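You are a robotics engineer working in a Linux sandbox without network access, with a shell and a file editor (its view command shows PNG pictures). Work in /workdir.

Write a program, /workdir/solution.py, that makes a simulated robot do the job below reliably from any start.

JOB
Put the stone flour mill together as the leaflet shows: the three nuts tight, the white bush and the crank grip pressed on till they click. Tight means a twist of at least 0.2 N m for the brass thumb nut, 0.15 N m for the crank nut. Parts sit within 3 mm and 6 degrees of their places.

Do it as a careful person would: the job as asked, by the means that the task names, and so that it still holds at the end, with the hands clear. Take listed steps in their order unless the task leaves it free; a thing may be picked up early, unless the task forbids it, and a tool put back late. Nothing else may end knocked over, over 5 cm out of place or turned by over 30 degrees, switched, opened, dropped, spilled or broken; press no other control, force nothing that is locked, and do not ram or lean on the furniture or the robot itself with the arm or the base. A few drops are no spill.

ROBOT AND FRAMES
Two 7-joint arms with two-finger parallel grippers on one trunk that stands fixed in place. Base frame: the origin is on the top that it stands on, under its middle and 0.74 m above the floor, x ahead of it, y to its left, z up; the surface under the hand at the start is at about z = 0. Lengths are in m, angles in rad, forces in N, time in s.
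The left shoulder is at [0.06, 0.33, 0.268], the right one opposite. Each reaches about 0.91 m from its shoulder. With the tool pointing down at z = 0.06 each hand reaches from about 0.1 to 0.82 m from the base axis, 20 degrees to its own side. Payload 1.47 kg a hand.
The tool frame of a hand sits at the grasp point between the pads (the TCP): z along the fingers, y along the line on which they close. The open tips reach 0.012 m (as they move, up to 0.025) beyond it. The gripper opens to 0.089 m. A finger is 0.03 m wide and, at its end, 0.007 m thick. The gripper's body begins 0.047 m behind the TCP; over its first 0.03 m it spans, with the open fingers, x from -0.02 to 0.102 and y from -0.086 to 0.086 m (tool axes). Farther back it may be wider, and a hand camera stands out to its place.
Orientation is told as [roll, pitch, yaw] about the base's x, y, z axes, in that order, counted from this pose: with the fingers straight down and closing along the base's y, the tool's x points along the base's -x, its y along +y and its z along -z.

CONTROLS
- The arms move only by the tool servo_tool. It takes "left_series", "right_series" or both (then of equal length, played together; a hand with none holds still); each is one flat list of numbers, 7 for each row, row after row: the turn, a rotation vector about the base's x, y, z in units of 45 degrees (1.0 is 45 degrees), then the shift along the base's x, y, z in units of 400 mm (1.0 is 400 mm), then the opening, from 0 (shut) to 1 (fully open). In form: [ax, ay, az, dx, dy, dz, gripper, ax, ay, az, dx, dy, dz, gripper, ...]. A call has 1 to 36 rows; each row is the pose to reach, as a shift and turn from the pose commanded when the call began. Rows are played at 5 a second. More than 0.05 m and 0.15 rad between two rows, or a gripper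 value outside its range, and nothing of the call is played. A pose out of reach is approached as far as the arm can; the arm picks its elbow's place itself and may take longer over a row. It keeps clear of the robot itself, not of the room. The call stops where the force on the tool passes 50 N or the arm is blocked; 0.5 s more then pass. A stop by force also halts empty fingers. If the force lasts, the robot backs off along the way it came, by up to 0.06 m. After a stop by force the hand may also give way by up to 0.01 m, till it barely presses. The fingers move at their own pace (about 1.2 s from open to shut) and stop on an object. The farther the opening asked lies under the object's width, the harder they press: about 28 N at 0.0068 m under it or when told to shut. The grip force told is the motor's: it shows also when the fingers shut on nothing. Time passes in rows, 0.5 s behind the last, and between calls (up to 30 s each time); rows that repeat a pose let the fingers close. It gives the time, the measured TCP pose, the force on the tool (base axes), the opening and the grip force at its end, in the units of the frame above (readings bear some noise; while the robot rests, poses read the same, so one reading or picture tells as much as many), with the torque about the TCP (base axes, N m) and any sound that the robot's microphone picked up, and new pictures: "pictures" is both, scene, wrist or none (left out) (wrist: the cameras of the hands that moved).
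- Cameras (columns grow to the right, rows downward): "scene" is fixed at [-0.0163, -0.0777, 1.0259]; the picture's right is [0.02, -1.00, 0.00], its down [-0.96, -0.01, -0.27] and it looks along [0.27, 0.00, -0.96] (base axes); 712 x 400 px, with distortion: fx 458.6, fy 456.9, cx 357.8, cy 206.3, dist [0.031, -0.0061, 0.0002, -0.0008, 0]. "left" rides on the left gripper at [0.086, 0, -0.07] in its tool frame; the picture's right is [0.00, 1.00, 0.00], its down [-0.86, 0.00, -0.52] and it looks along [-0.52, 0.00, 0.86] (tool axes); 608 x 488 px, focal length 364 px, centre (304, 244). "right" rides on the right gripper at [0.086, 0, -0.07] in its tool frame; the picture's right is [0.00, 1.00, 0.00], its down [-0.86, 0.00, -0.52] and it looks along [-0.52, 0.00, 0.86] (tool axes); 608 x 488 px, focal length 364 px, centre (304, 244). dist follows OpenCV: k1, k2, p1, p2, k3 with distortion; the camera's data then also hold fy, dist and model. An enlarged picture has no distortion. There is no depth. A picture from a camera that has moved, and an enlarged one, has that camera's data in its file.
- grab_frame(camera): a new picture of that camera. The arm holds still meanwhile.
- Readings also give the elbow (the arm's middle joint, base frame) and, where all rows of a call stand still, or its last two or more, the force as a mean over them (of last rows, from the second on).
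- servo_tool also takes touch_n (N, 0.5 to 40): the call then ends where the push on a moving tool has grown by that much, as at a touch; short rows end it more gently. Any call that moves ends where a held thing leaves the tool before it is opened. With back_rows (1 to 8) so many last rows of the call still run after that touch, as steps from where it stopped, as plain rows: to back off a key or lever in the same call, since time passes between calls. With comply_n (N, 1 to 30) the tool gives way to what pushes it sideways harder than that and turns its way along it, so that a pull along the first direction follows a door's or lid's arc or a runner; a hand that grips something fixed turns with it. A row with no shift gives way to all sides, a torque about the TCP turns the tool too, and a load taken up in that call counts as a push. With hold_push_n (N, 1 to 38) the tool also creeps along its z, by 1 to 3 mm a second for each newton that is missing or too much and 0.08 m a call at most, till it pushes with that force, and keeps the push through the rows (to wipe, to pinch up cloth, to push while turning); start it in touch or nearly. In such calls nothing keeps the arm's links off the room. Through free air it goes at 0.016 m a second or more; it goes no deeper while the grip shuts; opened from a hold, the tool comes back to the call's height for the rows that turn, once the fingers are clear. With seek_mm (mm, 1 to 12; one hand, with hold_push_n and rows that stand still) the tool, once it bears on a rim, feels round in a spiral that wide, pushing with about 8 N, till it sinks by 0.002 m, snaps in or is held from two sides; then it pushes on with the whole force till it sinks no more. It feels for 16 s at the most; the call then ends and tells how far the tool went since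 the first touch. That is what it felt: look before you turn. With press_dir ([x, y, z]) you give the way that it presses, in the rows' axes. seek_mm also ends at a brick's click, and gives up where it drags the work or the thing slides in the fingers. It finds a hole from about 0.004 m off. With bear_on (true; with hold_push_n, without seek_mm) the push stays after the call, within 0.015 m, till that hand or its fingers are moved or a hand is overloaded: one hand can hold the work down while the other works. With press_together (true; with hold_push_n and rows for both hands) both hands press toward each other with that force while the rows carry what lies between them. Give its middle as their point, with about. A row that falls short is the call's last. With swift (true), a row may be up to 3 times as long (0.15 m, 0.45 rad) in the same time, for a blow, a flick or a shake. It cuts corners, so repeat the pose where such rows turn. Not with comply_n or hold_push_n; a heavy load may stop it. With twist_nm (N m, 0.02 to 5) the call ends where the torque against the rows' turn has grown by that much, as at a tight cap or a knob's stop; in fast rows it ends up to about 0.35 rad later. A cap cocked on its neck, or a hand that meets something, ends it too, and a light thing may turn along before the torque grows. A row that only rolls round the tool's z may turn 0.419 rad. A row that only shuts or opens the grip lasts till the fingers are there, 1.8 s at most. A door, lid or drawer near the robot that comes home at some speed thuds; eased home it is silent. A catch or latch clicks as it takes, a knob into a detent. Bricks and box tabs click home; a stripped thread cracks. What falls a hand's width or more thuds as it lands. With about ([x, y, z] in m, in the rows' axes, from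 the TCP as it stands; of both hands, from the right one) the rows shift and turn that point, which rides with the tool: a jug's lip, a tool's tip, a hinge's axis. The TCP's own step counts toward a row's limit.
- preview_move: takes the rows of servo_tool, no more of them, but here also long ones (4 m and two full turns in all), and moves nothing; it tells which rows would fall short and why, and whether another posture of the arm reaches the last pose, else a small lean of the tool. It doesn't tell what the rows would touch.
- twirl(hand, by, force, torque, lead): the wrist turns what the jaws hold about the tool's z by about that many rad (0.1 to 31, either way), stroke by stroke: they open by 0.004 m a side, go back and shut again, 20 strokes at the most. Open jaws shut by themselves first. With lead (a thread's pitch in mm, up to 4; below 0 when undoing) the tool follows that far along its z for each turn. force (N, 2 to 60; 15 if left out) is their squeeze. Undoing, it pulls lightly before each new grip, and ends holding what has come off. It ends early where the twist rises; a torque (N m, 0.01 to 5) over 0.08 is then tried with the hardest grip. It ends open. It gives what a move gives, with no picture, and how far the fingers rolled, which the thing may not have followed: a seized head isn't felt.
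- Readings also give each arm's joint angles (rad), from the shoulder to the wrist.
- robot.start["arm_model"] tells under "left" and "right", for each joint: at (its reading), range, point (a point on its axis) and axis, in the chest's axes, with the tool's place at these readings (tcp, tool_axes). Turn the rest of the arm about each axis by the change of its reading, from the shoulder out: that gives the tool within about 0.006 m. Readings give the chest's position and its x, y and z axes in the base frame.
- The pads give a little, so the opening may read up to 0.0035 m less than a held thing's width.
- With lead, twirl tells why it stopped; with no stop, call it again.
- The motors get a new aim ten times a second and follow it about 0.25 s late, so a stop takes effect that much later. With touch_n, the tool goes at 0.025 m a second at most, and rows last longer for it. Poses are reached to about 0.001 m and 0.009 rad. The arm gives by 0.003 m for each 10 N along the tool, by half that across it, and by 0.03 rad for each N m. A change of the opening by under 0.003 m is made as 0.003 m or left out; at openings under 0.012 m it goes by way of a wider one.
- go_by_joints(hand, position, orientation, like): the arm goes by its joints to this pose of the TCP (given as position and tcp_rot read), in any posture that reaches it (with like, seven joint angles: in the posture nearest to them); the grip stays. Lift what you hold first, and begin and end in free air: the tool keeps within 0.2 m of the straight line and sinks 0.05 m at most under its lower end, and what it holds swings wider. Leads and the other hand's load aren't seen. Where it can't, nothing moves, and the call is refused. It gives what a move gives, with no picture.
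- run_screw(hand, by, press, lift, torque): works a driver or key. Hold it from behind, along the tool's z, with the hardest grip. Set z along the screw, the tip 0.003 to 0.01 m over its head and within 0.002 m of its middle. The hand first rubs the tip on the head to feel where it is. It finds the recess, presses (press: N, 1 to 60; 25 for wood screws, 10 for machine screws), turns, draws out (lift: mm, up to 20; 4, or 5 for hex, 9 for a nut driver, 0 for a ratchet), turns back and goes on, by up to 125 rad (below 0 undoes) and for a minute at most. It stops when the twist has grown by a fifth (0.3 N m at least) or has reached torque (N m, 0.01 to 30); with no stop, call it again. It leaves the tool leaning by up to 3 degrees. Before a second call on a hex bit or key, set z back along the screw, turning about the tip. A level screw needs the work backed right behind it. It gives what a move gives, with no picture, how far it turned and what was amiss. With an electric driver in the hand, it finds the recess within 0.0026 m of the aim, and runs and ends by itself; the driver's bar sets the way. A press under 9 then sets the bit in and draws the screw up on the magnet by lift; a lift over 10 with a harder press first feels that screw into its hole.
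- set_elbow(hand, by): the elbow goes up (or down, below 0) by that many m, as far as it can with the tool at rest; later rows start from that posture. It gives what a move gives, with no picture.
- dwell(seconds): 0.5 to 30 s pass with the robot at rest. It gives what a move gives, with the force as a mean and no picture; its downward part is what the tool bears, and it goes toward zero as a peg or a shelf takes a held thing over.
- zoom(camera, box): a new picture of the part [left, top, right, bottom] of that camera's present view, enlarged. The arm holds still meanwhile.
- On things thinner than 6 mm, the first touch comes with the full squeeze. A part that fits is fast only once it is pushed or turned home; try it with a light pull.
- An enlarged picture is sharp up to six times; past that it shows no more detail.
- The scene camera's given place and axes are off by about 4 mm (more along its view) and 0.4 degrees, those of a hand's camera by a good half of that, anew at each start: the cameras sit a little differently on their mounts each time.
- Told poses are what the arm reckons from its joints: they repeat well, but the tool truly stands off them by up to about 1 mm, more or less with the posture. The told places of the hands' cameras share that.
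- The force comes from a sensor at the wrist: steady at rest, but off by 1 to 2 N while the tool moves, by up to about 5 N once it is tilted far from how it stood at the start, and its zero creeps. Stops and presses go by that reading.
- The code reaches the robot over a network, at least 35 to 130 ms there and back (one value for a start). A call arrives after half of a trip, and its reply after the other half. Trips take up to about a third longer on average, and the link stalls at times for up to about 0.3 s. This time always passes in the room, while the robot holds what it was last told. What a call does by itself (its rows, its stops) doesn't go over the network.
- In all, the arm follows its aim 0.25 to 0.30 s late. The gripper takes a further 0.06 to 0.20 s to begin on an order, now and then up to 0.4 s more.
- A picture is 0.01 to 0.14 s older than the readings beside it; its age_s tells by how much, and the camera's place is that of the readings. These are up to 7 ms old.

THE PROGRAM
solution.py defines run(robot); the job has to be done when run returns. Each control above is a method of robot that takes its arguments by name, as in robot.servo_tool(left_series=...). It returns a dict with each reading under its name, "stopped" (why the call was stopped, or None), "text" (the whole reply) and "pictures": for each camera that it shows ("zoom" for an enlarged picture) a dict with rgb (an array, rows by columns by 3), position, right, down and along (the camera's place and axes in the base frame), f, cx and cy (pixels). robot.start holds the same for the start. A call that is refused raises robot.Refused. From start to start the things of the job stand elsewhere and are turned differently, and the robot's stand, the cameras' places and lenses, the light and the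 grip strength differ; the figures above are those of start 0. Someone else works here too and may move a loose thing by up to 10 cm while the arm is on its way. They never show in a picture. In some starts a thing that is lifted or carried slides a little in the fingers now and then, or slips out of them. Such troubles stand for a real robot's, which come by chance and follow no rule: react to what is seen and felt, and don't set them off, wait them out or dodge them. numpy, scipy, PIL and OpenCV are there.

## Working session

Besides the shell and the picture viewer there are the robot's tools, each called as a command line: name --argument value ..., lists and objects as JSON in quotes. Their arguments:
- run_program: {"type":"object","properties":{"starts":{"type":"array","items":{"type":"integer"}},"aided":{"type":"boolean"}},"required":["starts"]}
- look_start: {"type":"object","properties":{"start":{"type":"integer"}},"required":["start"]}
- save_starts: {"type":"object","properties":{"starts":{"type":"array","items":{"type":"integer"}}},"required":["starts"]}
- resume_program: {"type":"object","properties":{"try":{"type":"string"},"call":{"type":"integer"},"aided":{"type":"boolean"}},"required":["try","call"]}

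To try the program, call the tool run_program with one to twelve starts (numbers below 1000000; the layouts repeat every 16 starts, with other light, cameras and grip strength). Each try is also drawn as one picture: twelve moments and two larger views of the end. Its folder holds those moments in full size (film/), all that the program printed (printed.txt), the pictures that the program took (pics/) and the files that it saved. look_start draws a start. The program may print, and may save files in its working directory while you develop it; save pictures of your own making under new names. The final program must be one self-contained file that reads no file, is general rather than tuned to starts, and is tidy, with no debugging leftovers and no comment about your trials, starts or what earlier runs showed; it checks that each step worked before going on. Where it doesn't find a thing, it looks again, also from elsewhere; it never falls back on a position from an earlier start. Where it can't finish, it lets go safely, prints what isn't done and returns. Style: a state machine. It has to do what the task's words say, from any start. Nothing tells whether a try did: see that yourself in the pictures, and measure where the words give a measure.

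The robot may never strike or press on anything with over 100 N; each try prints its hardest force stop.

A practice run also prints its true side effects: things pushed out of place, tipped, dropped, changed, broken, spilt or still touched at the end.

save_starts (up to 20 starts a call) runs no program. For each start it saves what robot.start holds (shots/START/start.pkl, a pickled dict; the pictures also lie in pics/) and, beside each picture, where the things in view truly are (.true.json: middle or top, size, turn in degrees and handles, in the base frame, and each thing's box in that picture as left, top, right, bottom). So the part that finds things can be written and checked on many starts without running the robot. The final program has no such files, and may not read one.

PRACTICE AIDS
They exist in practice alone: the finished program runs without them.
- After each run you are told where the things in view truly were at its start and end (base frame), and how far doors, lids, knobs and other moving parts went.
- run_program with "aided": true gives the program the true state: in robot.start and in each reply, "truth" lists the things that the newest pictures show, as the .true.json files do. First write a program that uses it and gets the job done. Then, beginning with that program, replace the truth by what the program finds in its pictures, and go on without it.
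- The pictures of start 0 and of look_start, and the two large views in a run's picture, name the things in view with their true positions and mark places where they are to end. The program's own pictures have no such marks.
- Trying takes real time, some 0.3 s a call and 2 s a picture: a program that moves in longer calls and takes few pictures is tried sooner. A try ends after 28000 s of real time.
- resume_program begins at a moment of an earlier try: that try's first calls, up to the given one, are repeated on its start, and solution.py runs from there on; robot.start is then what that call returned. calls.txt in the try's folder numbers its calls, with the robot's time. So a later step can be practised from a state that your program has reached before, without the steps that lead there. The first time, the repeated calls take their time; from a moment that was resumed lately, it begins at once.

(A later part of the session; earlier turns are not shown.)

```bash
cd /workdir/work; wc -l src/*.py; ls; cat src/h_job.py | head -520
```

```text
   276 src/a_geometry.py
   205 src/b_vision.py
   194 src/c_parts.py
   283 src/d_arm.py
   283 src/e_room.py
   277 src/f_find.py
   366 src/g_plan.py
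   643 src/h_job.py
     4 src/z_run.py
  2531 total
a.txt
b.txt
build.py
bundle.py
cache
crop.py
d1.txt
d2.txt
dev.py
devlog.py
dg.py
dry.py
dry2.py
drylib.py
e1.py
e2.py
e3.py
e4.py
e5.py
e6.py
e7.py
ed.py
exp10.py
exp13.py
exp14.py
exp15.py
exp6.py
exp9.py
explib.py
fake.py
leaf_a.png
leaf_b.png
leaf_c.png
lg
ls.py
m.png
m1.png
old
ortho.py
p1.py
p2.py
p3.py
p4.py
p5.py
p6.py
p7.py
p8.py
p9.py
r1.txt
reg.py
rs.py
run11.py
run12.py
run9.py
slips.py
sm.py
src
st.py
sv.py
t1.py
t10.py
t11.py
t12.py
t13.py
t14.py
t15.py
t16.py
t2.py
t20.py
t21.py
t22.py
t23.py
t24.py
t25.py
t26.py
t27.py
t28.py
t29.py
t3.py
t30.py
t31.py
t32.py
t33.py
t4.py
t40.py
t41.py
t42.py
t43.py
t44.py
t45.py
t46.py
t47.py
t48.py
t49.py
t5.py
t50.py
t6.py
t7.py
t8.py
t9.py
why.py
x_base.py
zv.py


# ---------------------------------------------------------------- the state machine

SEATED = 1.8 * MM
CAUGHT = {State.TIGHTEN: 1.5 * MM, State.SQUEEZE: 10 * MM}
GIVE = 0.15 * MM
CRANK_AND_GRIP = 46 * MM
PATIENCE = 12
STROKE = 4.8
ELBOW_OUT = 1.4
STATIONS = ((0.29, 0.66, 2), (0.30, 0.46, 3), (0.53, 0.48, 2), (0.56, 0.20, 2), (0.46, 0.05, 1), (0.30, 0.30, 1),
            (0.26, 0.14, 2), (0.20, 0.06, 1))
UNKNOWN_TABLE = [column(0.1, 0, 0.15, half=(0.15, 1)), column(0.55, 0, CLUTTER_TOP, half=(0.3, 1)),
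                 column(0.78, 0, 1, half=(0.1, 1))]


def hover_over(tool, thing):
    return tool.raised(max(0.03, thing.top + 0.055 - tool.p[2]))


class Job:
    """Each state is a method that does its work and returns the next state."""

    def __init__(self, robot):
        self.robot = robot
        self.arms = [Arm(robot, side) for side in SIDES]
        self.room = Room(self.arms)
        self.planner = Planner(self.room)
        self.step = self.errand = self.sought = self.first_sight = None
        self.setbacks, self.rounds, self.jams = (collections.Counter() for _ in range(3))
        self.surveys = self.clicks_before = 0
        self.finished = False

    def run(self, state=State.SURVEY):
        while state:
            try:
                state = getattr(self, state.name.lower())()
            except (Trouble, self.robot.Refused) as trouble:
                self.note_setback(f"could not {state.value}: {trouble}")
                state = {State.RECOVER: State.LEAVE, State.LEAVE: None}.get(state, State.RECOVER)

    def note_setback(self, text, weight=1):
        print(f"{self.step.kind.name if self.step else 'mill'}: {text}")
        self.setbacks[self.step] += weight

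    @property
    def worn_out(self):
        return self.setbacks[self.step] + self.rounds[self.step] / 4 > PATIENCE

    @property
    def clicks(self):
        return sum(arm.clicks for arm in self.arms)

    # -- moving

    def travel(self, arm, goal):
        """Takes a hand and its load to a pose in free air."""
        if np.linalg.norm(goal.p - arm.aim.p) < 0.045 and goal.angle_to(arm.aim) < 0.3:
            there = arm.move(goal, 0.02)
        else:
            if abs(arm.joints[2]) > ELBOW_OUT:
                arm.move(arm.within_reach(Pose((*arm.aim.p[:2], 0.52), arm.aim.R)))
            points = hand_points(max(arm.width, arm.opening))
            if arm.load:
                points = np.vstack([points, arm.in_hand(part_points(arm.load.kind))])
            route = Space(self.room, arm, (arm.load,), self.room.other(arm).aim).route(goal, points)
            there = route and self.follow(arm, *route, goal)
        if not there:
            if not arm.reply["stopped"]:
                self.room.denied.append((arm, goal))
            raise Trouble(f"the {arm.side} hand did not get there")

    @staticmethod
    def follow(arm, rise, swings, goal):
        def reach(pose):
            return np.linalg.norm(pose.p - arm.aim.p) < 2 * MM or arm.move(pose)

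        return reach(rise) and all(itertools.starmap(arm.swing_to, swings)) and reach(goal)

    def park(self, arm):
        if apart(arm.tool.p, arm.parking.p) > 0.02:
            self.travel(arm, arm.parking)

    def take_over(self, arm):
        self.park(self.room.other(arm))
        self.planner.busy = arm

    def descend(self, arm, tool, opening):
        """Comes down to a pose with the jaws at an opening, ready to stop at a touch."""
        arm.opening, arm.retreat = opening, arm.aim
        legs = [(tool.raised(0.02), 0.02), (tool, 5 * MM)]
        arm.play([arm.aim] + path(arm.aim, legs), touch_n=8)
        if np.linalg.norm(arm.tool.p - tool.p) > 2.5 * MM:
            if self.setbacks[self.step]:
                self.room.denied.append((arm, tool))
            raise Trouble("something is in the fingers' way")

    @staticmethod
    def let_go(arm, thing, opening):
        """Opens the jaws and rises to where the camera has the part in view."""
        arm.load, arm.retreat, arm.opening = None, None, opening
        arm.play([arm.aim] + path(arm.aim, [(arm.aim.raised(0.01), 0.01), (hover_over(arm.aim, thing), 0.025)]))

    # -- looking

    def measure(self, thing, guess, view, search):
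        """Fits a part that rests on something to a close picture."""
        turns = np.radians(((-8, -4, 0, 4, 8) if search > 5 * MM else (-3, 0, 3)) if thing.period else (0,))
        freedom = Freedom((search, search, 0), (5 * MM, 5 * MM, 0, 0, 0, 0.1 if thing.period else 0),
                          [(0, 0, turn) for turn in turns])
        return fit_model(thing.kind.solids, guess, [view], freedom, self.room.bodies(thing))

    def sight(self, arm, thing, search, turns=(0.0,)):
        """Looks at a part, which may be turned by any of these angles; notes where it is,
        and tells whether it was there."""
        if thing.kind is CRANK and thing.pose.p[2] > BASE.height:
            return self.sight_crank(arm, thing)
        view, fits = arm.close_view(thing.corners, search + 2 * MM), []
        for turn in turns:
            fit = self.measure(thing, thing.pose.spun(turn, thing.middle), view, search)
            fits.append((fit.share * (0.96 if turn else 1.0), fit))
        fit = max(fits, key=lambda pair: pair[0])[1]
        if not fit.seen:
            return False
        if thing.kind is BASE:
            self.room.move_mill(fit.pose)
        else:
            thing.pose = fit.pose
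        return True

    def sight_crank(self, arm, crank):
        """Finds how the crank is turned on its shaft. Its end may hang a little till its nut is tight."""
        room = self.room
        hub = flat(*room.fitted(SHAFT).pose.p[:2], step_of(CRANK).at[2], crank.pose.yaw)
        droops = (0.0,) if any(thing.kind is CRANK_NUT and thing.fast for thing in room.mill) else (0.0, 0.05, 0.1)
        for span in (0.24, math.pi):
            yaws = np.arange(-span, span, 0.02)
            view = arm.close_view(np.vstack([hub.spun(yaw)(CRANK.corners) for yaw in yaws]))
            turns = [turn_of(about_z(yaw) @ turned((0, droop, 0))) for yaw in yaws for droop in droops]
            spread = (2 * MM, 2 * MM, 0, *(0.003 + 0.2 * max(droops),) * 2, 0.1)
            freedom = Freedom((1.5 * MM, 1.5 * MM, 0), spread, turns, hub.R, np.zeros(3))
            fit = fit_model(CRANK.solids, hub, [view], freedom, room.bodies(crank))
            if fit.seen and fit.share > 0.45:
                level_pose = flat(*fit.pose.p, fit.pose.yaw)
                for grip in (thing for thing in room.mill if thing.kind is GRIP):
                    grip.pose = level_pose @ crank.pose.inverse @ grip.pose
                crank.pose = level_pose
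                return True
        return False

    def sight_twice(self, arm, thing):
        """Finds the place and the height of a part under the hand by looking at it from two sides."""
        across, targets, start = [], [], arm.aim
        for side in sorted((-1, 1), key=lambda side: side * arm.sign * arm.joints[6]):
            if arm.load:
                arm.move(start.shifted(side * 0.035 * start.R[:, 1]), 0.02)
            else:
                arm.wind_to(side * TURN / 4)
            search = 3.5 * MM if thing.kind in (PIN, TIP) else 6 * MM
            fit = self.measure(thing, thing.pose, arm.close_view(thing.corners, search + 2 * MM), search)
            if not fit.seen:
                raise Trouble(f"the {thing.kind.name} is not where it was")
            middle = fit.pose(thing.kind.middle)
            ray = unit(middle - arm.tool(arm.mount.p))
            across.append(np.eye(3) - np.outer(ray, ray))
            targets.append(across[-1] @ middle)
        thing.pose = thing.pose.shifted(np.linalg.solve(sum(across), sum(targets)) - thing.middle)

    def identify(self, arm, thing):
        """Finds from close by which way up a stray part lies, and tells whether it is that part at all."""
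        view, kind, fits = arm.close_view(thing.corners, 0.02), thing.kind, []
        for guise in (guise for guise in guises(kind, True) if guise.kind is kind):
            turns = [(0, 0, yaw) for yaw in np.arange(0, guise.period or 0.01, 2 * MM / extent(kind.solids)[1])]
            freedom = Freedom((10 * MM, 10 * MM, 0), (5 * MM, 5 * MM, 0, 0, 0, 0.1 * bool(guise.period)), turns)
            guess = guise.pose.shifted(thing.middle * (1, 1, 0))
            fits.append(fit_model(kind.solids, guess, [view], freedom, self.room.bodies(thing)))
        fit = max(fits, key=lambda fit: fit.evidence if fit.seen else -math.inf)
        thing.pose, thing.stray = fit.pose, False
        return fit.seen and fit.share > 0.43

    @staticmethod
    def measure_load(arm, view, guess, search=0.0):
        """Fits the held part, free to have slid and swung between the pads; the pose is in the tool's frame."""
        kind = arm.load.kind
        turns = [(0, turn, 0) for turn in (np.linspace(-0.3, 0.3, 7) if search else (0,))]
        freedom = Freedom((search, 0, search), (3 * MM, 0.5 * MM, 3 * MM, 0.003, 0.1, 0.05 if kind.period else 0),
                          turns, arm.tool.R)
        fit = fit_model(kind.solids, arm.tool @ guess, [view], freedom)
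        return Fit(arm.tool.inverse @ fit.pose, fit.share, fit.count)

    def mind_load(self, arm):
        """Tells whether the held part can be made out, and notes it if it has slid since it was taken.
        A picture tells little along its line of sight, so a shift that way counts for less."""
        if arm.width < self.errand.hold.width - 3 * MM:
            raise Trouble("it is no longer held")
        first, middle = self.first_sight, arm.load.kind.middle
        view = arm.close_view(arm.load.corners, 8 * MM)
        fit = self.measure_load(arm, view, first.pose)
        if fit.share < 0.85 * first.share:
            wide = self.measure_load(arm, view, first.pose, 8 * MM)
            fit = wide if wide.share > 1.15 * fit.share else fit
        if fit.share < 0.15:
            return False
        shift, ray = fit.pose(middle) - first.pose(middle), unit(first.pose(middle) - arm.mount.p)
        if np.linalg.norm(shift - 0.75 * (shift @ ray) * ray) > 0.8 * MM or fit.pose.angle_to(first.pose) > 0.05:
            arm.in_hand = fit.pose @ first.pose.inverse @ arm.in_hand
            arm.load.pose, self.first_sight = arm.tool @ arm.in_hand, fit
        return True

    def lookout(self, arm, above, mate):
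        """The pose next to this one from which the held part hides least of its mate."""
        space, choices = Space(self.room, arm), []
        for back, side in itertools.product((0, 0.015, 0.03, 0.045), (0, -0.025, 0.025)):
            tool = above.shifted(above.R @ (-back, side, 0))
            bodies = [(arm.load.kind.solids, tool @ arm.in_hand), *self.room.bodies(mate)]
            if space.comfort(tool) > 0 or back == side == 0:
                count = len(contour(mate.kind.solids, mate.pose, arm.view_of(arm.lens, tool), 3 * MM, bodies)[0])
                choices.append(((count + 20) * (1 - 5 * math.hypot(back, side)), tool))
        return max(choices, key=lambda choice: choice[0])[1]

    def goal(self, mate):
        """The errand's goal on the mill as that has last been seen."""
        seat, period = self.room.seat(self.step, mate), self.step.period
        turn = wrap(self.errand.goal.yaw - seat.yaw)
        return seat.spun(turn - wrap(turn, period) if period else turn)

    def photograph(self, arm):
        """Shots from all over one side of the table, from other places each time."""
        self.take_over(arm)
        back, aside = 0.02 * (self.surveys % 3), 0.04 * (self.surveys % 2)
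        stations = [hand_pose((x - back * (x > 0.4), arm.sign * (y + aside), 0.33 + 0.1 * bool(arm.load)),
                              arm.sign * quarters * TURN / 4, 0.35) for x, y, quarters in STATIONS]
        pictures = []
        for station in stations if apart(arm.aim.p, arm.parking.p) < 0.1 else stations[::-1]:
            if Space(self.room, arm).ease(station, hand_points(OPEN), 0.0) > 0:
                self.travel(arm, station)
                if not arm.load and arm.opening < OPEN:
                    arm.set_opening(OPEN)
                pictures.append((arm.picture(), arm.tool, np.vstack([each.spine for each in self.arms])))
        return arm.shots(pictures)

    # -- the states

    def survey(self):
        room, sought = self.room, self.sought
        room.clutter = UNKNOWN_TABLE
        order = sorted(self.arms, key=lambda arm: arm is not self.planner.busy)
        albums = [self.photograph(arm) for arm in order]
        shots, held = albums[0] + albums[1], [arm.load for arm in self.arms]
        for thing in room.loose:
            if thing is sought or (thing not in held and sum(shot.sees_through(thing) for shot in shots) > 1):
                room.things.remove(thing)
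        if sought and sought.kind is BASE:
            self.find_mill(shots)
        found = find_parts(room.missing, room.things, room, shots, 1.0, self.surveys > 0)
        if not self.surveys:
            for arm, album, tilt in zip(order, albums, camera_tilts(albums, found)):
                arm.mount = arm.mount @ tilt
                for shot in album:
                    shot.view.pose = shot.view.pose @ tilt
        room.add(found, shots)
        for least in (0.7, 0.45)[:1 + (self.surveys > 0)]:
            room.add(find_parts(room.missing, room.things, room, shots, least, self.surveys > 0), shots)
        map_room(room, shots)
        self.sought, self.surveys = None, self.surveys + 1
        if room.missing:
            self.note_setback("not found: " + ", ".join(kind.name for kind in room.missing), 3)
            return State.LEAVE if self.worn_out else State.SURVEY
        return State.ALIGN if any(held) else State.CHOOSE

    def find_mill(self, shots):
        room = self.room
        for base in find_parts([BASE], room.loose, room, shots, 0.7):
            room.move_mill(lettered_way(base, shots))

    def search(self):
        self.note_setback(f"the {self.sought.kind.name} is not where it was")
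        self.room.doubts.append(Thing(self.sought.kind, self.sought.pose))
        return State.RECOVER if self.worn_out else State.SURVEY

    def choose(self):
        for self.step in LEAFLET:
            thing = self.room.done(self.step)
            if thing and (thing.fast or not self.step.fasten):
                continue
            self.rounds[self.step] += 1
            if self.worn_out:
                return State.LEAVE
            if thing:
                return self.step.fasten
            self.errand = self.planner.errand_for(self.step)
            if not self.errand:
                self.note_setback("found no way to bring it", 3)
                return State.SURVEY
            return State.LOCATE
        self.step = None
        return State.LEAVE if self.worn_out else State.FINISH

    def locate(self):
        errand = self.errand
        arm, thing, before = errand.arm, errand.thing, errand.thing.pose
        self.take_over(arm)
        if arm.opening > errand.hold.opening + 5 * MM:
            arm.set_opening(errand.hold.opening)
        self.travel(arm, hover_over(thing.pose @ errand.grasp, thing))
        alike = {SIXTH: (-SIXTH / 3, SIXTH / 3), TURN: () if thing.kind is BASE else (math.pi,)}.get(thing.period, ())
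        if (thing.stray and not self.identify(arm, thing)) or not self.sight(arm, thing, 12 * MM, (0.0, *alike)):
            self.sought = thing
            return State.SEARCH
        moved = apart(before(thing.kind.middle), thing.middle) > 5 * MM or before.angle_to(thing.pose) > 0.1
        return State.CHOOSE if moved else State.GRASP

    def grasp(self):
        errand = self.errand
        arm, thing, hold = errand.arm, errand.thing, errand.hold
        self.descend(arm, thing.pose @ errand.grasp, hold.opening)
        arm.shut_on(hold.width)
        if thing.kind is BASE:
            return State.DRAG
        view = arm.close_view(thing.corners, 8 * MM)
        fit = self.measure(thing, thing.pose, view, 2 * MM)
        arm.load, arm.in_hand = thing, arm.tool.inverse @ (fit.pose if fit.seen else thing.pose)
        self.first_sight = self.measure_load(arm, view, arm.in_hand)
        if not arm.move(arm.aim.raised(0.035), 0.012):
            raise Trouble("it did not come along")
        arm.retreat = None
        return State.ALIGN if errand.step else State.SET_DOWN

    def set_down(self):
        errand = self.errand
        arm, thing, goal = errand.arm, errand.thing, errand.goal
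        self.travel(arm, goal.raised(0.03) @ arm.in_hand.inverse)
        legs = [(goal.raised(0.01), 5 * MM)] * self.mind_load(arm) + [(goal.raised(-0.006), 1.2 * MM)]
        arm.play(path(arm.aim, [(pose @ arm.in_hand.inverse, step) for pose, step in legs]), touch_n=5)
        thing.pose = goal
        self.let_go(arm, thing, errand.hold.opening)
        thing.pose, thing.stray = settled(thing.kind, goal), self.setbacks[self.step] > 0
        if self.sight(arm, thing, 6 * MM + apart(thing.pose.p, goal.p) / 3) or self.worn_out:
            return State.CHOOSE
        self.sought = thing
        return State.SEARCH

    def drag(self):
        arm, base, before = self.errand.arm, self.room.base, self.errand.arm.tool.p
        arm.haul(self.errand.goal.p - base.pose.p)
        base.pose = base.pose.shifted((arm.tool.p - before) * (1, 1, 0))
        self.let_go(arm, base, self.errand.hold.opening)
        if self.sight(arm, base, 8 * MM, (0.0, -0.33, 0.33)):
            return State.CHOOSE
        self.sought = base
        return State.SEARCH

    def align(self):
        room, step, arm = self.room, self.step, self.errand.arm
        goal = self.goal(step.over)
        above = goal.raised(self.over_mill - goal.p[2]) @ arm.in_hand.inverse
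        self.travel(arm, self.lookout(arm, above, room.fitted(step.over)))
        if not self.mind_load(arm) or (arm.in_hand @ self.errand.grasp).lean > 0.25:
            raise Trouble("it sits askew in the fingers")
        if not self.sight_mates(arm):
            self.sought = room.base
            return State.SEARCH
        if step.peg:
            peg = Thing(step.peg, room.fitted(step.over).pose)
            self.sight_twice(arm, peg)
            room.fitted(step.over).pose = peg.pose
        return State.SLIDE if step.kind is DRAWER else State.INSERT

    def sight_mates(self, arm):
        """Looks at the base and at what the step's part goes on, and tells whether the base was there."""
        if not self.sight(arm, self.room.base, 8 * MM):
            return False
        for mate in dict.fromkeys((self.step.onto, self.step.over)):
            if mate not in (BASE, RUNNER) and self.step.peg is not TIP:
                self.sight(arm, self.room.fitted(mate), 4 * MM)
        return True

    @property
    def over_mill(self):
        """The height at which the held part passes over all of the mill."""
        return max(thing.top for thing in self.room.mill) + 0.012

    def insert(self):
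        step, arm = self.step, self.errand.arm
        start, end = self.goal(step.over), self.goal(step.onto)
        rest, past, tries = end.p[2], -0.5 * MM if step.kind is GRIP else 4 * MM, self.jams[step]
        nudge = 0.3 * MM * min(tries, 3) * about_z(2.4 * tries)[:, 0] * (not step.firm)

        def tool(pose, height):
            return pose.raised(height - pose.p[2]).shifted(nudge) @ arm.in_hand.inverse

        def short():
            return arm.load.pose.p[2] - rest

        def go_on():
            """Gives way to what pushes from the side and goes on down, for as long as that gets further."""
            before = math.inf
            while SEATED < short() < before - MM:
                before, eased = short(), arm.aim.shifted(GIVE * (arm.force - free) * (1, 1, 0))
                arm.play([eased.raised(MM)] + line(eased, eased.raised(-before - past), 1.5 * MM), touch_n=step.push)

        free, self.clicks_before = arm.force, self.clicks
        legs = [(tool(start, self.over_mill), 0.02), (tool(start, step.entry + 3 * MM), 5 * MM)]
        if step.entry > rest + 0.01:
            legs += [(tool(start, step.entry - 4 * MM), MM), (tool(end, rest + 5 * MM), 3 * MM)]
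        arm.play(path(arm.aim, [*legs, (tool(end, rest - past), MM)]), touch_n=step.push)
        held = arm.in_hand
        if short() > SEATED:
            go_on()
            if short() > SEATED and step.firm:
                arm.play([arm.aim] * 3, hold_push_n=9, seek_mm=3)
                go_on()
            self.mind_load(arm)
        reached = arm.load.pose
        down = short() <= SEATED or reached.p[2] < step.entry - CAUGHT.get(step.fasten, math.inf)
        if down and apart(reached.p, end.p) < 3 * MM and reached.lean < 0.15:
            return State.CHECK
        self.jams[step] += 1
        self.note_setback(f"it stuck {np.linalg.norm(reached.p - end.p) / MM:.0f} mm from its seat")
        arm.move(arm.aim.raised(self.over_mill - reached.p[2]), 0.01)
        return State.ALIGN if self.jams[step] % 3 and arm.in_hand is held else State.RECOVER

    def slide(self):
        arm, drawer, end = self.errand.arm, self.errand.thing, self.goal(BASE)
        start = drawn_out(end, DRAWER_RUN + 0.008).raised(0.008)
        self.travel(arm, start @ arm.in_hand.inverse)
        self.mind_load(arm)
        marks = ((DRAWER_RUN, 5 * MM), (DRAWER_RUN - 0.016, MM), (0.0, 3 * MM))
        legs = [(drawn_out(end, out).raised(0.6 * MM) @ arm.in_hand.inverse, step) for out, step in marks]
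        arm.play(path(arm.aim, legs), touch_n=self.step.push)
        short = (end.p - drawer.pose.p) @ end.R[:, 1]
        if short > 3 * MM:
            self.note_setback(f"it stuck {short / MM:.0f} mm before its place")
            arm.move(arm.aim.shifted((start.p - drawer.pose.p) * (1, 1, 0)), 0.01)
            return State.ALIGN if self.setbacks[self.step] % 3 else State.RECOVER
        drawer.pose, drawer.step = sagging(end), self.step
        self.let_go(arm, drawer, self.errand.hold.opening)
        return State.CHOOSE

    def shut(self):
        step, drawer = self.step, self.room.done(self.step)
        ease, arm, grasp = self.planner.at_knob(drawer)
        if ease <= 0:
            raise Trouble("no hand gets at its knob")
        self.take_over(arm)
        arm.set_opening(DRAWER_KNOB.opening)
        self.travel(arm, hover_over(drawer.pose @ grasp, drawer))
        if not self.sight(arm, drawer, 6 * MM):
            raise Trouble("it is not where it was")
        self.descend(arm, drawer.pose @ grasp, DRAWER_KNOB.opening)
        arm.shut_on(DRAWER_KNOB.width)
        home = drawn_out(self.room.seat(step), -step.proud)
        marks = (((home.p - drawer.pose.p) @ home.R[:, 1], MM), (4 * MM, 3 * MM), (-4 * MM, MM))
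        legs = [(drawn_out(home, out).raised(0.7 * MM) @ grasp, length) for out, length in marks]
        arm.play(path(arm.aim, legs), touch_n=step.push)
        drawer.pose = drawn_out(home, max((home.p - (arm.tool @ grasp.inverse).p) @ home.R[:, 1], 0))
        self.let_go(arm, drawer, DRAWER_KNOB.opening)
        felt = drawer.pose
        if not (self.sight(arm, drawer, 4 * MM) and self.sight(arm, self.room.base, 4 * MM)):
            raise Trouble("it can't be made out")
        gaps_left = [apart(pose.p, self.room.base.pose(step.at)) for pose in (felt, drawer.pose)]
        if min(gaps_left) > 1.5 * MM or max(gaps_left) > 5 * MM:
            raise Trouble(f"it stands {max(gaps_left) / MM:.0f} mm off its place")
        drawer.fast = True
        print("drawer: shut")
        return State.CHOOSE

    def check(self):
        step, arm, thing = self.step, self.errand.arm, self.errand.thing

        def sits():
            seat = self.room.seat(step).p
            return apart(thing.pose.p, seat) < 3 * MM and (step.fasten or thing.pose.p[2] < seat[2] + 2.5 * MM)

        thing.pose = self.goal(step.onto)
        self.let_go(arm, thing, self.errand.hold.opening)
        if not (self.sight(arm, thing, 5 * MM) and sits()):
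            arm.move(arm.aim.raised(max(self.over_mill + 0.03 - arm.aim.p[2], 0.0)))
            self.sight_mates(arm)
            thing.pose, self.sought = self.goal(step.onto), thing
            self.sight_twice(arm, thing)
            self.sought = None
        if sits():
            thing.step = step
            print(f"{step.kind.name}: in place")
        else:
            self.note_setback("it does not sit in its place")
        return State.CHOOSE

    def come_over(self, arm, thing, tool):
        """Takes a hand over a round part on the mill, and returns its working pose as set right by close looks."""
        before = thing.pose.p
        self.travel(arm, hover_over(tool, thing))
        if not self.sight(arm, self.room.base, 8 * MM):
            raise Trouble("the mill is not where it was")
        self.sight_twice(arm, thing)
        return tool.shifted(thing.pose.p - before)

    def look_at_crank(self):
        """Takes a hand over the crank's nut and looks at the mill; returns that arm and its pose at the nut."""
        room, hold = self.room, CRANK_NUT.holds[0]
        nut, own = room.fitted(CRANK_NUT), [thing for thing in room.mill if thing.kind in (CRANK, GRIP, CRANK_NUT)]
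        _, arm, tool = self.planner.over(nut.pose(hold.spot), hold, own)
        self.take_over(arm)
        self.travel(arm, hover_over(tool, max(own, key=lambda thing: thing.top)))
        if not (self.sight(arm, room.base, 8 * MM) and self.sight_crank(arm, room.fitted(CRANK))):
            arm.wind_to(math.pi / 2 * (-1) ** round(self.setbacks[self.step]))
            if not (self.sight(arm, room.base, 8 * MM) and self.sight_crank(arm, room.fitted(CRANK))):
                raise Trouble("the crank can't be made out")
        return arm, grasp_pose(nut.pose(hold.spot), hold, tool.yaw)

    def clamp_crank(self, width, nut):
        """Closes a level hand over and under the crank's end; returns that arm and the other hand's pose."""
        self.look_at_crank()
        crank = self.room.fitted(CRANK)
        own = [thing for thing in self.room.mill if thing.kind in (CRANK, GRIP, CRANK_NUT)]
        ease, arm, tool, partner = self.planner.clamp(crank.pose, width, *own, nut=nut)
        if ease <= 0:
            raise Trouble("no hand gets at the crank")
```

```bash
cd /workdir/work; sed -n 520,650p src/h_job.py; cat src/c_parts.py src/z_run.py
```

```text
            raise Trouble("no hand gets at the crank")
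        self.take_over(arm)
        arm.set_opening(width + CLAMP_SLACK)
        self.travel(arm, tool.advanced(-STAND_OFF))
        arm.retreat = arm.aim
        if not arm.move(tool, 5 * MM, touch_n=8):
            raise Trouble("something is in the fingers' way")
        arm.shut_on(width)
        return arm, partner

    @staticmethod
    def run_down(arm, nut):
        """Spins a nut down in long strokes, slowly on its last turn, till it resists."""
        fall = THREAD * STROKE / TURN
        for _ in range(12):
            nut.pose, arm.opening = nut.pose.raised(-fall), nut.kind.holds[0].width + 8 * MM
            arm.wind_to(-STROKE / 2)
            arm.opening = 0.0
            arm.play([arm.aim, arm.aim.raised(-fall)])
            if not arm.roll(STROKE, 0.4 if nut.pose.p[2] > nut.step.at[2] + THREAD else 0.18, twist_nm=0.12):
                break
        arm.opening = nut.kind.holds[0].width + 8 * MM
        arm.wind_to(0.0)

    def tighten(self):
        step, nut, holder = self.step, self.room.done(self.step), None
        hold = nut.kind.holds[0]
        if nut.kind is CRANK_NUT:
            holder, tool = self.clamp_crank(CRANK.height, True)
            arm = self.room.other(holder)
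            tool = grasp_pose(nut.pose(hold.spot), hold, tool.yaw)
        else:
            _, arm, tool = self.planner.over(nut.pose(hold.spot), hold, (nut,))
            self.take_over(arm)
        tool = self.come_over(arm, nut, tool)
        self.descend(arm, Pose(tool.p, arm.aim.R), hold.opening)
        self.run_down(arm, nut)
        tight = any(arm.twirl(2, step.twist + 0.1) for _ in range(4))
        nut.pose = nut.pose.raised(step.at[2] - nut.pose.p[2])
        self.let_go(arm, nut, hold.opening)
        if holder:
            holder.back_off()
        self.sight_twice(arm, nut)
        if not tight or nut.pose.p[2] > step.at[2] + step.proud / 2:
            raise Trouble("it did not come down tight")
        nut.fast = True
        print(f"{nut.kind.name}: tight")
        return State.CHOOSE

    def press(self):
        bush, astride = self.room.done(self.step), Hold(18, 0)
        _, arm, tool = self.planner.over(bush.pose((0, 0, BUSH.height)), astride, self.room.mill)
        self.take_over(arm)
        tool = Pose(self.come_over(arm, bush, tool).p, arm.aim.R)
        self.descend(arm, tool.raised(5 * MM), astride.width)
        arm.move(tool.raised(-4 * MM), MM, touch_n=2)
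        arm.lean(30)
        arm.back_off()
        bush.fast = self.clicks > self.clicks_before
        if not bush.fast:
            raise Trouble("it did not click")
        bush.pose = bush.pose.raised(self.step.at[2] - bush.pose.p[2])
        print("bush: clicked home")
        return State.CHOOSE

    def squeeze(self):
        grip = self.room.done(self.step)
        if self.clicks == self.clicks_before:
            self.clamp_crank(CRANK_AND_GRIP, False)[0].back_off()
        grip.fast = self.clicks > self.clicks_before
        if not grip.fast:
            raise Trouble("it did not click")
        grip.pose = grip.pose.raised(self.step.at[2] - grip.pose.p[2])
        print("crank grip: clicked home")
        return State.CHOOSE

    def finish(self):
        room, (arm, tool) = self.room, self.look_at_crank()
        nut, crank, hold = room.fitted(CRANK_NUT), room.fitted(CRANK), CRANK_NUT.holds[0]
        turn = wrap(crank.pose.yaw - room.base.pose.yaw)
        if abs(turn) < math.radians(1.5):
            self.finished = True
            return State.LEAVE
        tool = self.come_over(arm, nut, tool)
        arm.wind_to(-turn / 2)
        self.descend(arm, Pose(tool.p, arm.aim.R), hold.opening)
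        arm.shut_on(hold.width)
        start, past = arm.tool.yaw, math.copysign(0.1, turn) if abs(turn) > 0.2 else 0.0
        angles = [*np.linspace(0, turn + past, 3 + int(abs(turn) / 0.1)), turn]
        arm.play([arm.aim.spun(-angle) for angle in angles], twist_nm=0.1)
        for thing in (crank, room.fitted(GRIP)):
            thing.pose = thing.pose.spun(wrap(arm.tool.yaw - start), nut.pose.p)
        self.let_go(arm, nut, hold.opening)
        self.setbacks[None] += 3
        return State.CHOOSE

    def recover(self):
        reply = self.robot.dwell(seconds=0.5)
        for arm in self.arms:
            arm.note(reply)
            arm.arrived(arm.aim)
        for arm in sorted(self.arms, key=lambda arm: arm.tool.R[2, 2]):
            if arm.load and arm.width > self.errand.hold.width - 3 * MM:
                pick = Errand(arm.load, arm, self.errand.hold, arm.in_hand.inverse, self.errand.rest, 1.0, 0.0)
                self.errand = self.planner.put_away([pick], self.planner.spaces((arm.load,)))
                if not self.errand:
                    raise Trouble("there is no free spot")
                return State.SET_DOWN
            if arm.load:
                self.sought, arm.load = arm.load, None
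            if arm.retreat:
                arm.back_off()
        return State.SEARCH if self.sought and not self.worn_out else State.CHOOSE

    def leave(self):
        for arm in self.arms:
            self.park(arm)
        for step in LEAFLET:
            thing = self.room.done(step)
            if not thing:
                print(f"not done: the {step.kind.name} is not fitted")
            elif step.fasten and not thing.fast:
                print(f"not done: the {step.kind.name} is not made fast")
        return None


# ---------------------------------------------------------------- the kit (sizes in mm)

SIXTH = TURN / 6
THREAD = 1 * MM
THROW = (72, 0)
ALL_ROUND = tuple(range(0, 360, 15))


class Hold:
    """Where the jaws can take an upright part: its width there, the place of their tips, their headings."""

    def __init__(self, width, tips, at=(0, 0), headings=ALL_ROUND):
        self.width, self.spot, self.headings = width * MM, np.array([*at, tips]) * MM, np.radians(headings)
        self.opening = self.width + min(16 * MM, 2 * self.width + 8 * MM)


class Kind:
    """A sort of part: its shape upright on its foot, its colour against the table's (lightness, red and blue on a
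    log scale, and how much they vary), its holds (the first is the one for fitting it), the turn after which
    it looks the same (none if it is round), and the other angles at which it can lie on the table."""

    def __init__(self, name, solids, colour, holds, period=0.0, leans=()):
        self.name, self.solids, self.holds, self.period = name, solids, holds, period
        self.leans = np.radians([0, *leans])
        self.colour, self.gloss = np.array(colour[:3]), colour[3]
        self.low = np.min([solid.low for solid in solids], axis=0)
        self.high = np.max([solid.high for solid in solids], axis=0)
        self.middle, self.height = (self.low + self.high) / 2, self.high[2]
        self.corners = np.array(list(itertools.product(*zip(self.low, self.high))))

    def unlike(self, colour):
        """How far a colour is from the part's own. Gloss changes the strength of a hue, but hardly its sort."""
        lighter, redder, bluer = colour - self.colour
        strength, sort = math.hypot(*self.colour[1:]), math.atan2(self.colour[2], self.colour[1])
        shades = (0.025 + 0.1 * self.gloss * strength, 0.022 + 0.015 * strength, 0.2 * self.gloss)
        return np.linalg.norm(about_z(-sort) @ (redder, bluer, lighter) / shades)


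def ring(outer, height, bevel, inner, lead_in):
    return Lathe([(inner, 0), (outer, 0), (outer, height - bevel), (outer - bevel, height),
                  (inner + lead_in, height), (inner, height - lead_in)])


def knob(radius, height):
    return Lathe([(3.3, 1), (4.3, 0), (6.5, 0), (7.1, 0.6), (7.1, 4.8), (radius - 0.5, 4.8), (radius, 5.3),
                  (radius, height - 0.9), (radius - 0.9, height), (0, height), (0, 13), (3.3, 13)])


def base_solids():
    return [Prism([rectangle(-72, 72, -45, 45, 8)], 0, 46), Prism([rectangle(-71, 71, -44, 44, 7)], 46, 47),
            tube(0, 26.1, 47, 51, 1.2), tube(0, 3.9, 51, 81.5, 1.2),
            *(tube(0, 2.95, 47, 119.3, 1.0, (x, 0)) for x in (-54, 54)),
            Wire([(-29.8, -45.02, 7.7), (29.8, -45.02, 7.7), (29.8, -45.02, 39), (-29.8, -45.02, 39)])]


def drawer_solids():
    """The origin lies where the front plate meets the box."""
    return [Prism([rectangle(-28.6, 28.6, 0, 77.6), rectangle(-25.1, 25.1, 0.01, 73.8)], 0, 27.3),
            block(-25.1, 25.1, 0, 73.8, 0, 3.2), block(-33.6, 33.6, -5.8, 0, 0, 32.6),
            Prism([rectangle(-5.9, 5.9, -27.5, -5.8, 2)], 6, 25.3)]


def runner_solids():
    return [Lathe([(10.5, 0), (23.7, 0), (23.7, 19), (22.7, 20), (10.5, 20)]),
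            Prism([arc(10.45), hexagon(12.3)], 10, 20), tube(4.2, 10.45, 0, 10),
            *(Wire(level(arc(2.9, at=at), 20)) for at in arc(14.4, 0, 300, count=6))]


def bridge_solids():
    half = np.vstack([[(38, -10.9), (65.2, -12.5), (65.2, 12.5), (38, 10.9)], arc(29.8, 21.5, 158.5, count=24)])
    return [Prism([np.vstack([half, -half]), arc(16.5), arc(3.8, at=(54, 0)), arc(3.8, at=(-54, 0))], 0, 7.5)]


def crank_solids():
    outline = np.vstack([arc(11.9, 34.3, 325.7, count=40), arc(9, -132, 132, THROW, 34)])
    return [Prism([outline, hexagon(10.5)], 0, 7.7), tube(0, 3, 7.7, 25.3, 0.9, THROW)]


def shaft_solids():
    return [Prism([hexagon(11.5)], 1, 10), tube(0, 7, 10, 93.1), Prism([hexagon(10)], 93.1, 99.2),
            Prism([hexagon(8.4)], 100.5, 100.7), tube(0, 3, 100.7, 114.7, 1.0)]


def hopper_solids():
    return [Lathe([(12.5, 0), (15.5, 0), (15.5, 5), (18, 5), (29.6, 36), (29.6, 56), (27.6, 56), (26.6, 55),
                   (26.6, 36), (12.5, 5)])]


def lid_solids():
    return [Lathe([(9.4, 0), (26, 0), (26, 6), (29.7, 6), (29.7, 13.1), (28.9, 13.9), (10.3, 13.9), (9.4, 13)])]


def plug(bore, stem, step, flange, height):
    return Lathe([(bore, 0), (stem, 0), (stem, step), (flange, step), (flange, height - 0.85),
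                  (flange - 0.85, height), (bore, height)])


def grip_solids():
    return [Lathe([(3.2, 0), (8.9, 0), (10.85, 1.9), (10.85, 19.2), (12.3, 28), (10.8, 35), (6.1, 37.5), (0, 37.5),
                   (0, 20), (3.2, 20)])]


ACROSS, LENGTHWISE, SLANTING = (0, 180), (90, 270), (-35, 35, 145, 215)
GREEN, WOOD, BLACK, STEEL = (-0.4, -0.1, 0.01, 1), (-0.05, 0.19, -0.2, 1.3), (-0.7, 0, 0.01, 1.3), (-0.1, 0, 0, 1.6)
BASE = Kind("base", base_solids(), GREEN, [Hold(7.8, 65)], TURN)
CORK = Kind("cork pad", [ring(23.7, 8, 0.5, 4.25, 1)], (-0.24, 0.31, -0.32, 1), [Hold(47.2, 1.5)])
DRAWER = Kind("drawer", drawer_solids(), WOOD,
              [Hold(57.8, 6, (0, 22), LENGTHWISE), Hold(3.9, 10, (0, 75.7), ACROSS),
               *(Hold(3.7, 10, (x, 26), LENGTHWISE) for x in (-26.9, 26.9))], TURN, leans=(180,))
DRAWER_KNOB = Hold(12, 7, (0, -24), LENGTHWISE)
SPRING = Kind("spring", [Lathe([(4.9, 0), (6.6, 1.3), (6.6, 14.8), (4.9, 14.8)])], STEEL, [Hold(14, 3)], leans=(90,))
BED = Kind("bed stone", [ring(23.7, 16, 0.9, 7.9, 1)], (-0.35, 0.01, 0, 1), [Hold(48, 3)], leans=(90,))
RUNNER = Kind("runner stone", runner_solids(), (0.12, 0.11, -0.14, 1), [Hold(48, 4)], SIXTH, leans=(90, 180))
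PILLAR = Kind("pillar", [ring(8.75, 53, 0.5, 3.5, 0.7)], BLACK, [Hold(18, 30)], leans=(90,))
CASING = Kind("casing", [ring(29.7, 53, 0.7, 26.7, 0.7)], (-0.35, 0, 0, 1.3), [Hold(59.6, 30)], leans=(90,))
BRIDGE = Kind("bridge", bridge_solids(), GREEN, [Hold(59, 1.3, headings=ACROSS), Hold(59, 1.3, headings=SLANTING)],
              TURN / 2)
NUT = Kind("brass nut", [knob(12.35, 17)], (-0.1, 0.38, -0.55, 3), [Hold(25.4, 6)], leans=(43, 90, 180))
HOPPER = Kind("hopper", hopper_solids(), (-1.0, 0.52, -0.44, 2), [Hold(59.8, 37)], leans=(69.5, 180))
SHAFT = Kind("shaft", shaft_solids(), STEEL, [Hold(14, 80)], SIXTH, leans=(90,))
LID = Kind("lid", lid_solids(), WOOD, [Hold(59, 7)], leans=(180,))
BUSH = Kind("bush", [plug(7.3, 9, 7.5, 13.25, 15.9)], (0.32, 0.02, -0.01, 1), [Hold(26.8, 9)], leans=(60.5, 90, 180))
CRANK = Kind("crank", crank_solids(), GREEN,
             [Hold(13.8, 1.3, (29, 0), ACROSS), Hold(24, 1.3, headings=SLANTING), Hold(6, 11, THROW)], TURN, leans=(-168,))
PIN = Kind("crank's pin", CRANK.solids[-1:], STEEL, [])
TIP = Kind("shaft's tip", SHAFT.solids[-1:], STEEL, [])
WASHER = Kind("washer", [ring(10.7, 4.8, 0.4, 3.45, 0.6)], (0.2, 0.01, 0.01, 2), [Hold(21.6, 0.9)])
CRANK_NUT = Kind("crank nut", [knob(13.3, 17.2)], BLACK, [Hold(27.2, 6)], leans=(38.5, 90, 180))
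GRIP = Kind("crank grip", grip_solids(), WOOD, [Hold(24.6, 20)], leans=(87.2,))
HOLDER = Kind("shaft in its holder", [Prism([rectangle(-24, 24, -24, 24, 2), rectangle(-8, 8, -8, 8)], 0, 31.5),
                                      tube(0, 7, 31.5, 98), tube(0, 3, 98, 119.7)], WOOD, [], TURN / 4)


class State(enum.Enum):
    SURVEY = "look over the table and find the parts"
    CHOOSE = "work out what is to be done next"
    LOCATE = "look at a part from close by"
    SEARCH = "give up the place where a part was thought to be"
    GRASP = "pick it up"
    SET_DOWN = "put it on a free spot of the table"
    DRAG = "drag the base toward a place where it can be worked on"
    ALIGN = "bring it over the mill and measure both"
    INSERT = "lower it to its seat"
    SLIDE = "start the drawer into its opening"
    CHECK = "let go and see that it sits"
    SHUT = "shut the drawer"
    TIGHTEN = "turn a nut tight"
    PRESS = "press the bush home"
    SQUEEZE = "squeeze the grip home"
    FINISH = "set the crank as the leaflet shows it"
    RECOVER = "get clear after trouble"
    LEAVE = "take the hands away and report"


class Step:
    """One part's fitting. Its seat lies in the frame of the part it ends on (the height in that of the base);
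    it meets the part it slips over, or a peg on that, at the entry height, is set with so much push (N),
    and may stand proud of its seat until it is made fast."""

    def __init__(self, kind, at, entry, onto=BASE, over=None, peg=None, push=12.0, fasten=None, proud=0.0, twist=0.0):
        self.kind, self.at, self.entry, self.proud = kind, np.array(at) * MM, entry * MM, proud * MM
        self.onto, self.over, self.peg = onto, over or onto, peg
        self.push, self.fasten, self.twist = push, fasten, twist
        self.period = SIXTH if kind is CRANK else kind.period
        self.firm = push > 8


LEAFLET = [
    Step(CORK, (0, 0, 51), 81.5),
    Step(DRAWER, (0, -45, 9.2), 9.2, push=9, fasten=State.SHUT, proud=44),
    Step(SPRING, (0, 0, 59), 81.5, push=8.5),
    Step(BED, (0, 0, 59), 78),
    Step(RUNNER, (0, 0, 75.5), 81.5),
    Step(PILLAR, (54, 0, 47), 119),
    Step(PILLAR, (-54, 0, 47), 119),
    Step(CASING, (0, 0, 47), 95.5),
    Step(BRIDGE, (0, 0, 100), 119),
    Step(NUT, (54, 0, 107.5), 119, fasten=State.TIGHTEN, proud=6.5, twist=0.2),
    Step(NUT, (-54, 0, 107.5), 119, fasten=State.TIGHTEN, proud=6.5, twist=0.2),
    Step(HOPPER, (0, 0, 102.3), 107.5, BRIDGE),
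    Step(SHAFT, (0, 0, 83.4), 95.5, RUNNER),
    Step(LID, (0, 0, 152.3), 158.3, HOPPER),
    Step(BUSH, (0, 0, 158.3), 176.5, LID, SHAFT, fasten=State.PRESS, proud=1.2),
    Step(CRANK, (0, 0, 175.8), 183, SHAFT, push=5),
    Step(WASHER, (0, 0, 183.7), 198, SHAFT, peg=TIP, push=7),
    Step(CRANK_NUT, (0, 0, 188.4), 198, SHAFT, peg=TIP, push=9, fasten=State.TIGHTEN, proud=6, twist=0.15),
    Step(GRIP, (*THROW, 183.5), 201.1, CRANK, peg=PIN, push=2.5, fasten=State.SQUEEZE, proud=2),
]


def step_of(kind):
    return next(step for step in LEAFLET if step.kind is kind)


def run(robot):
    Job(robot).run()
```

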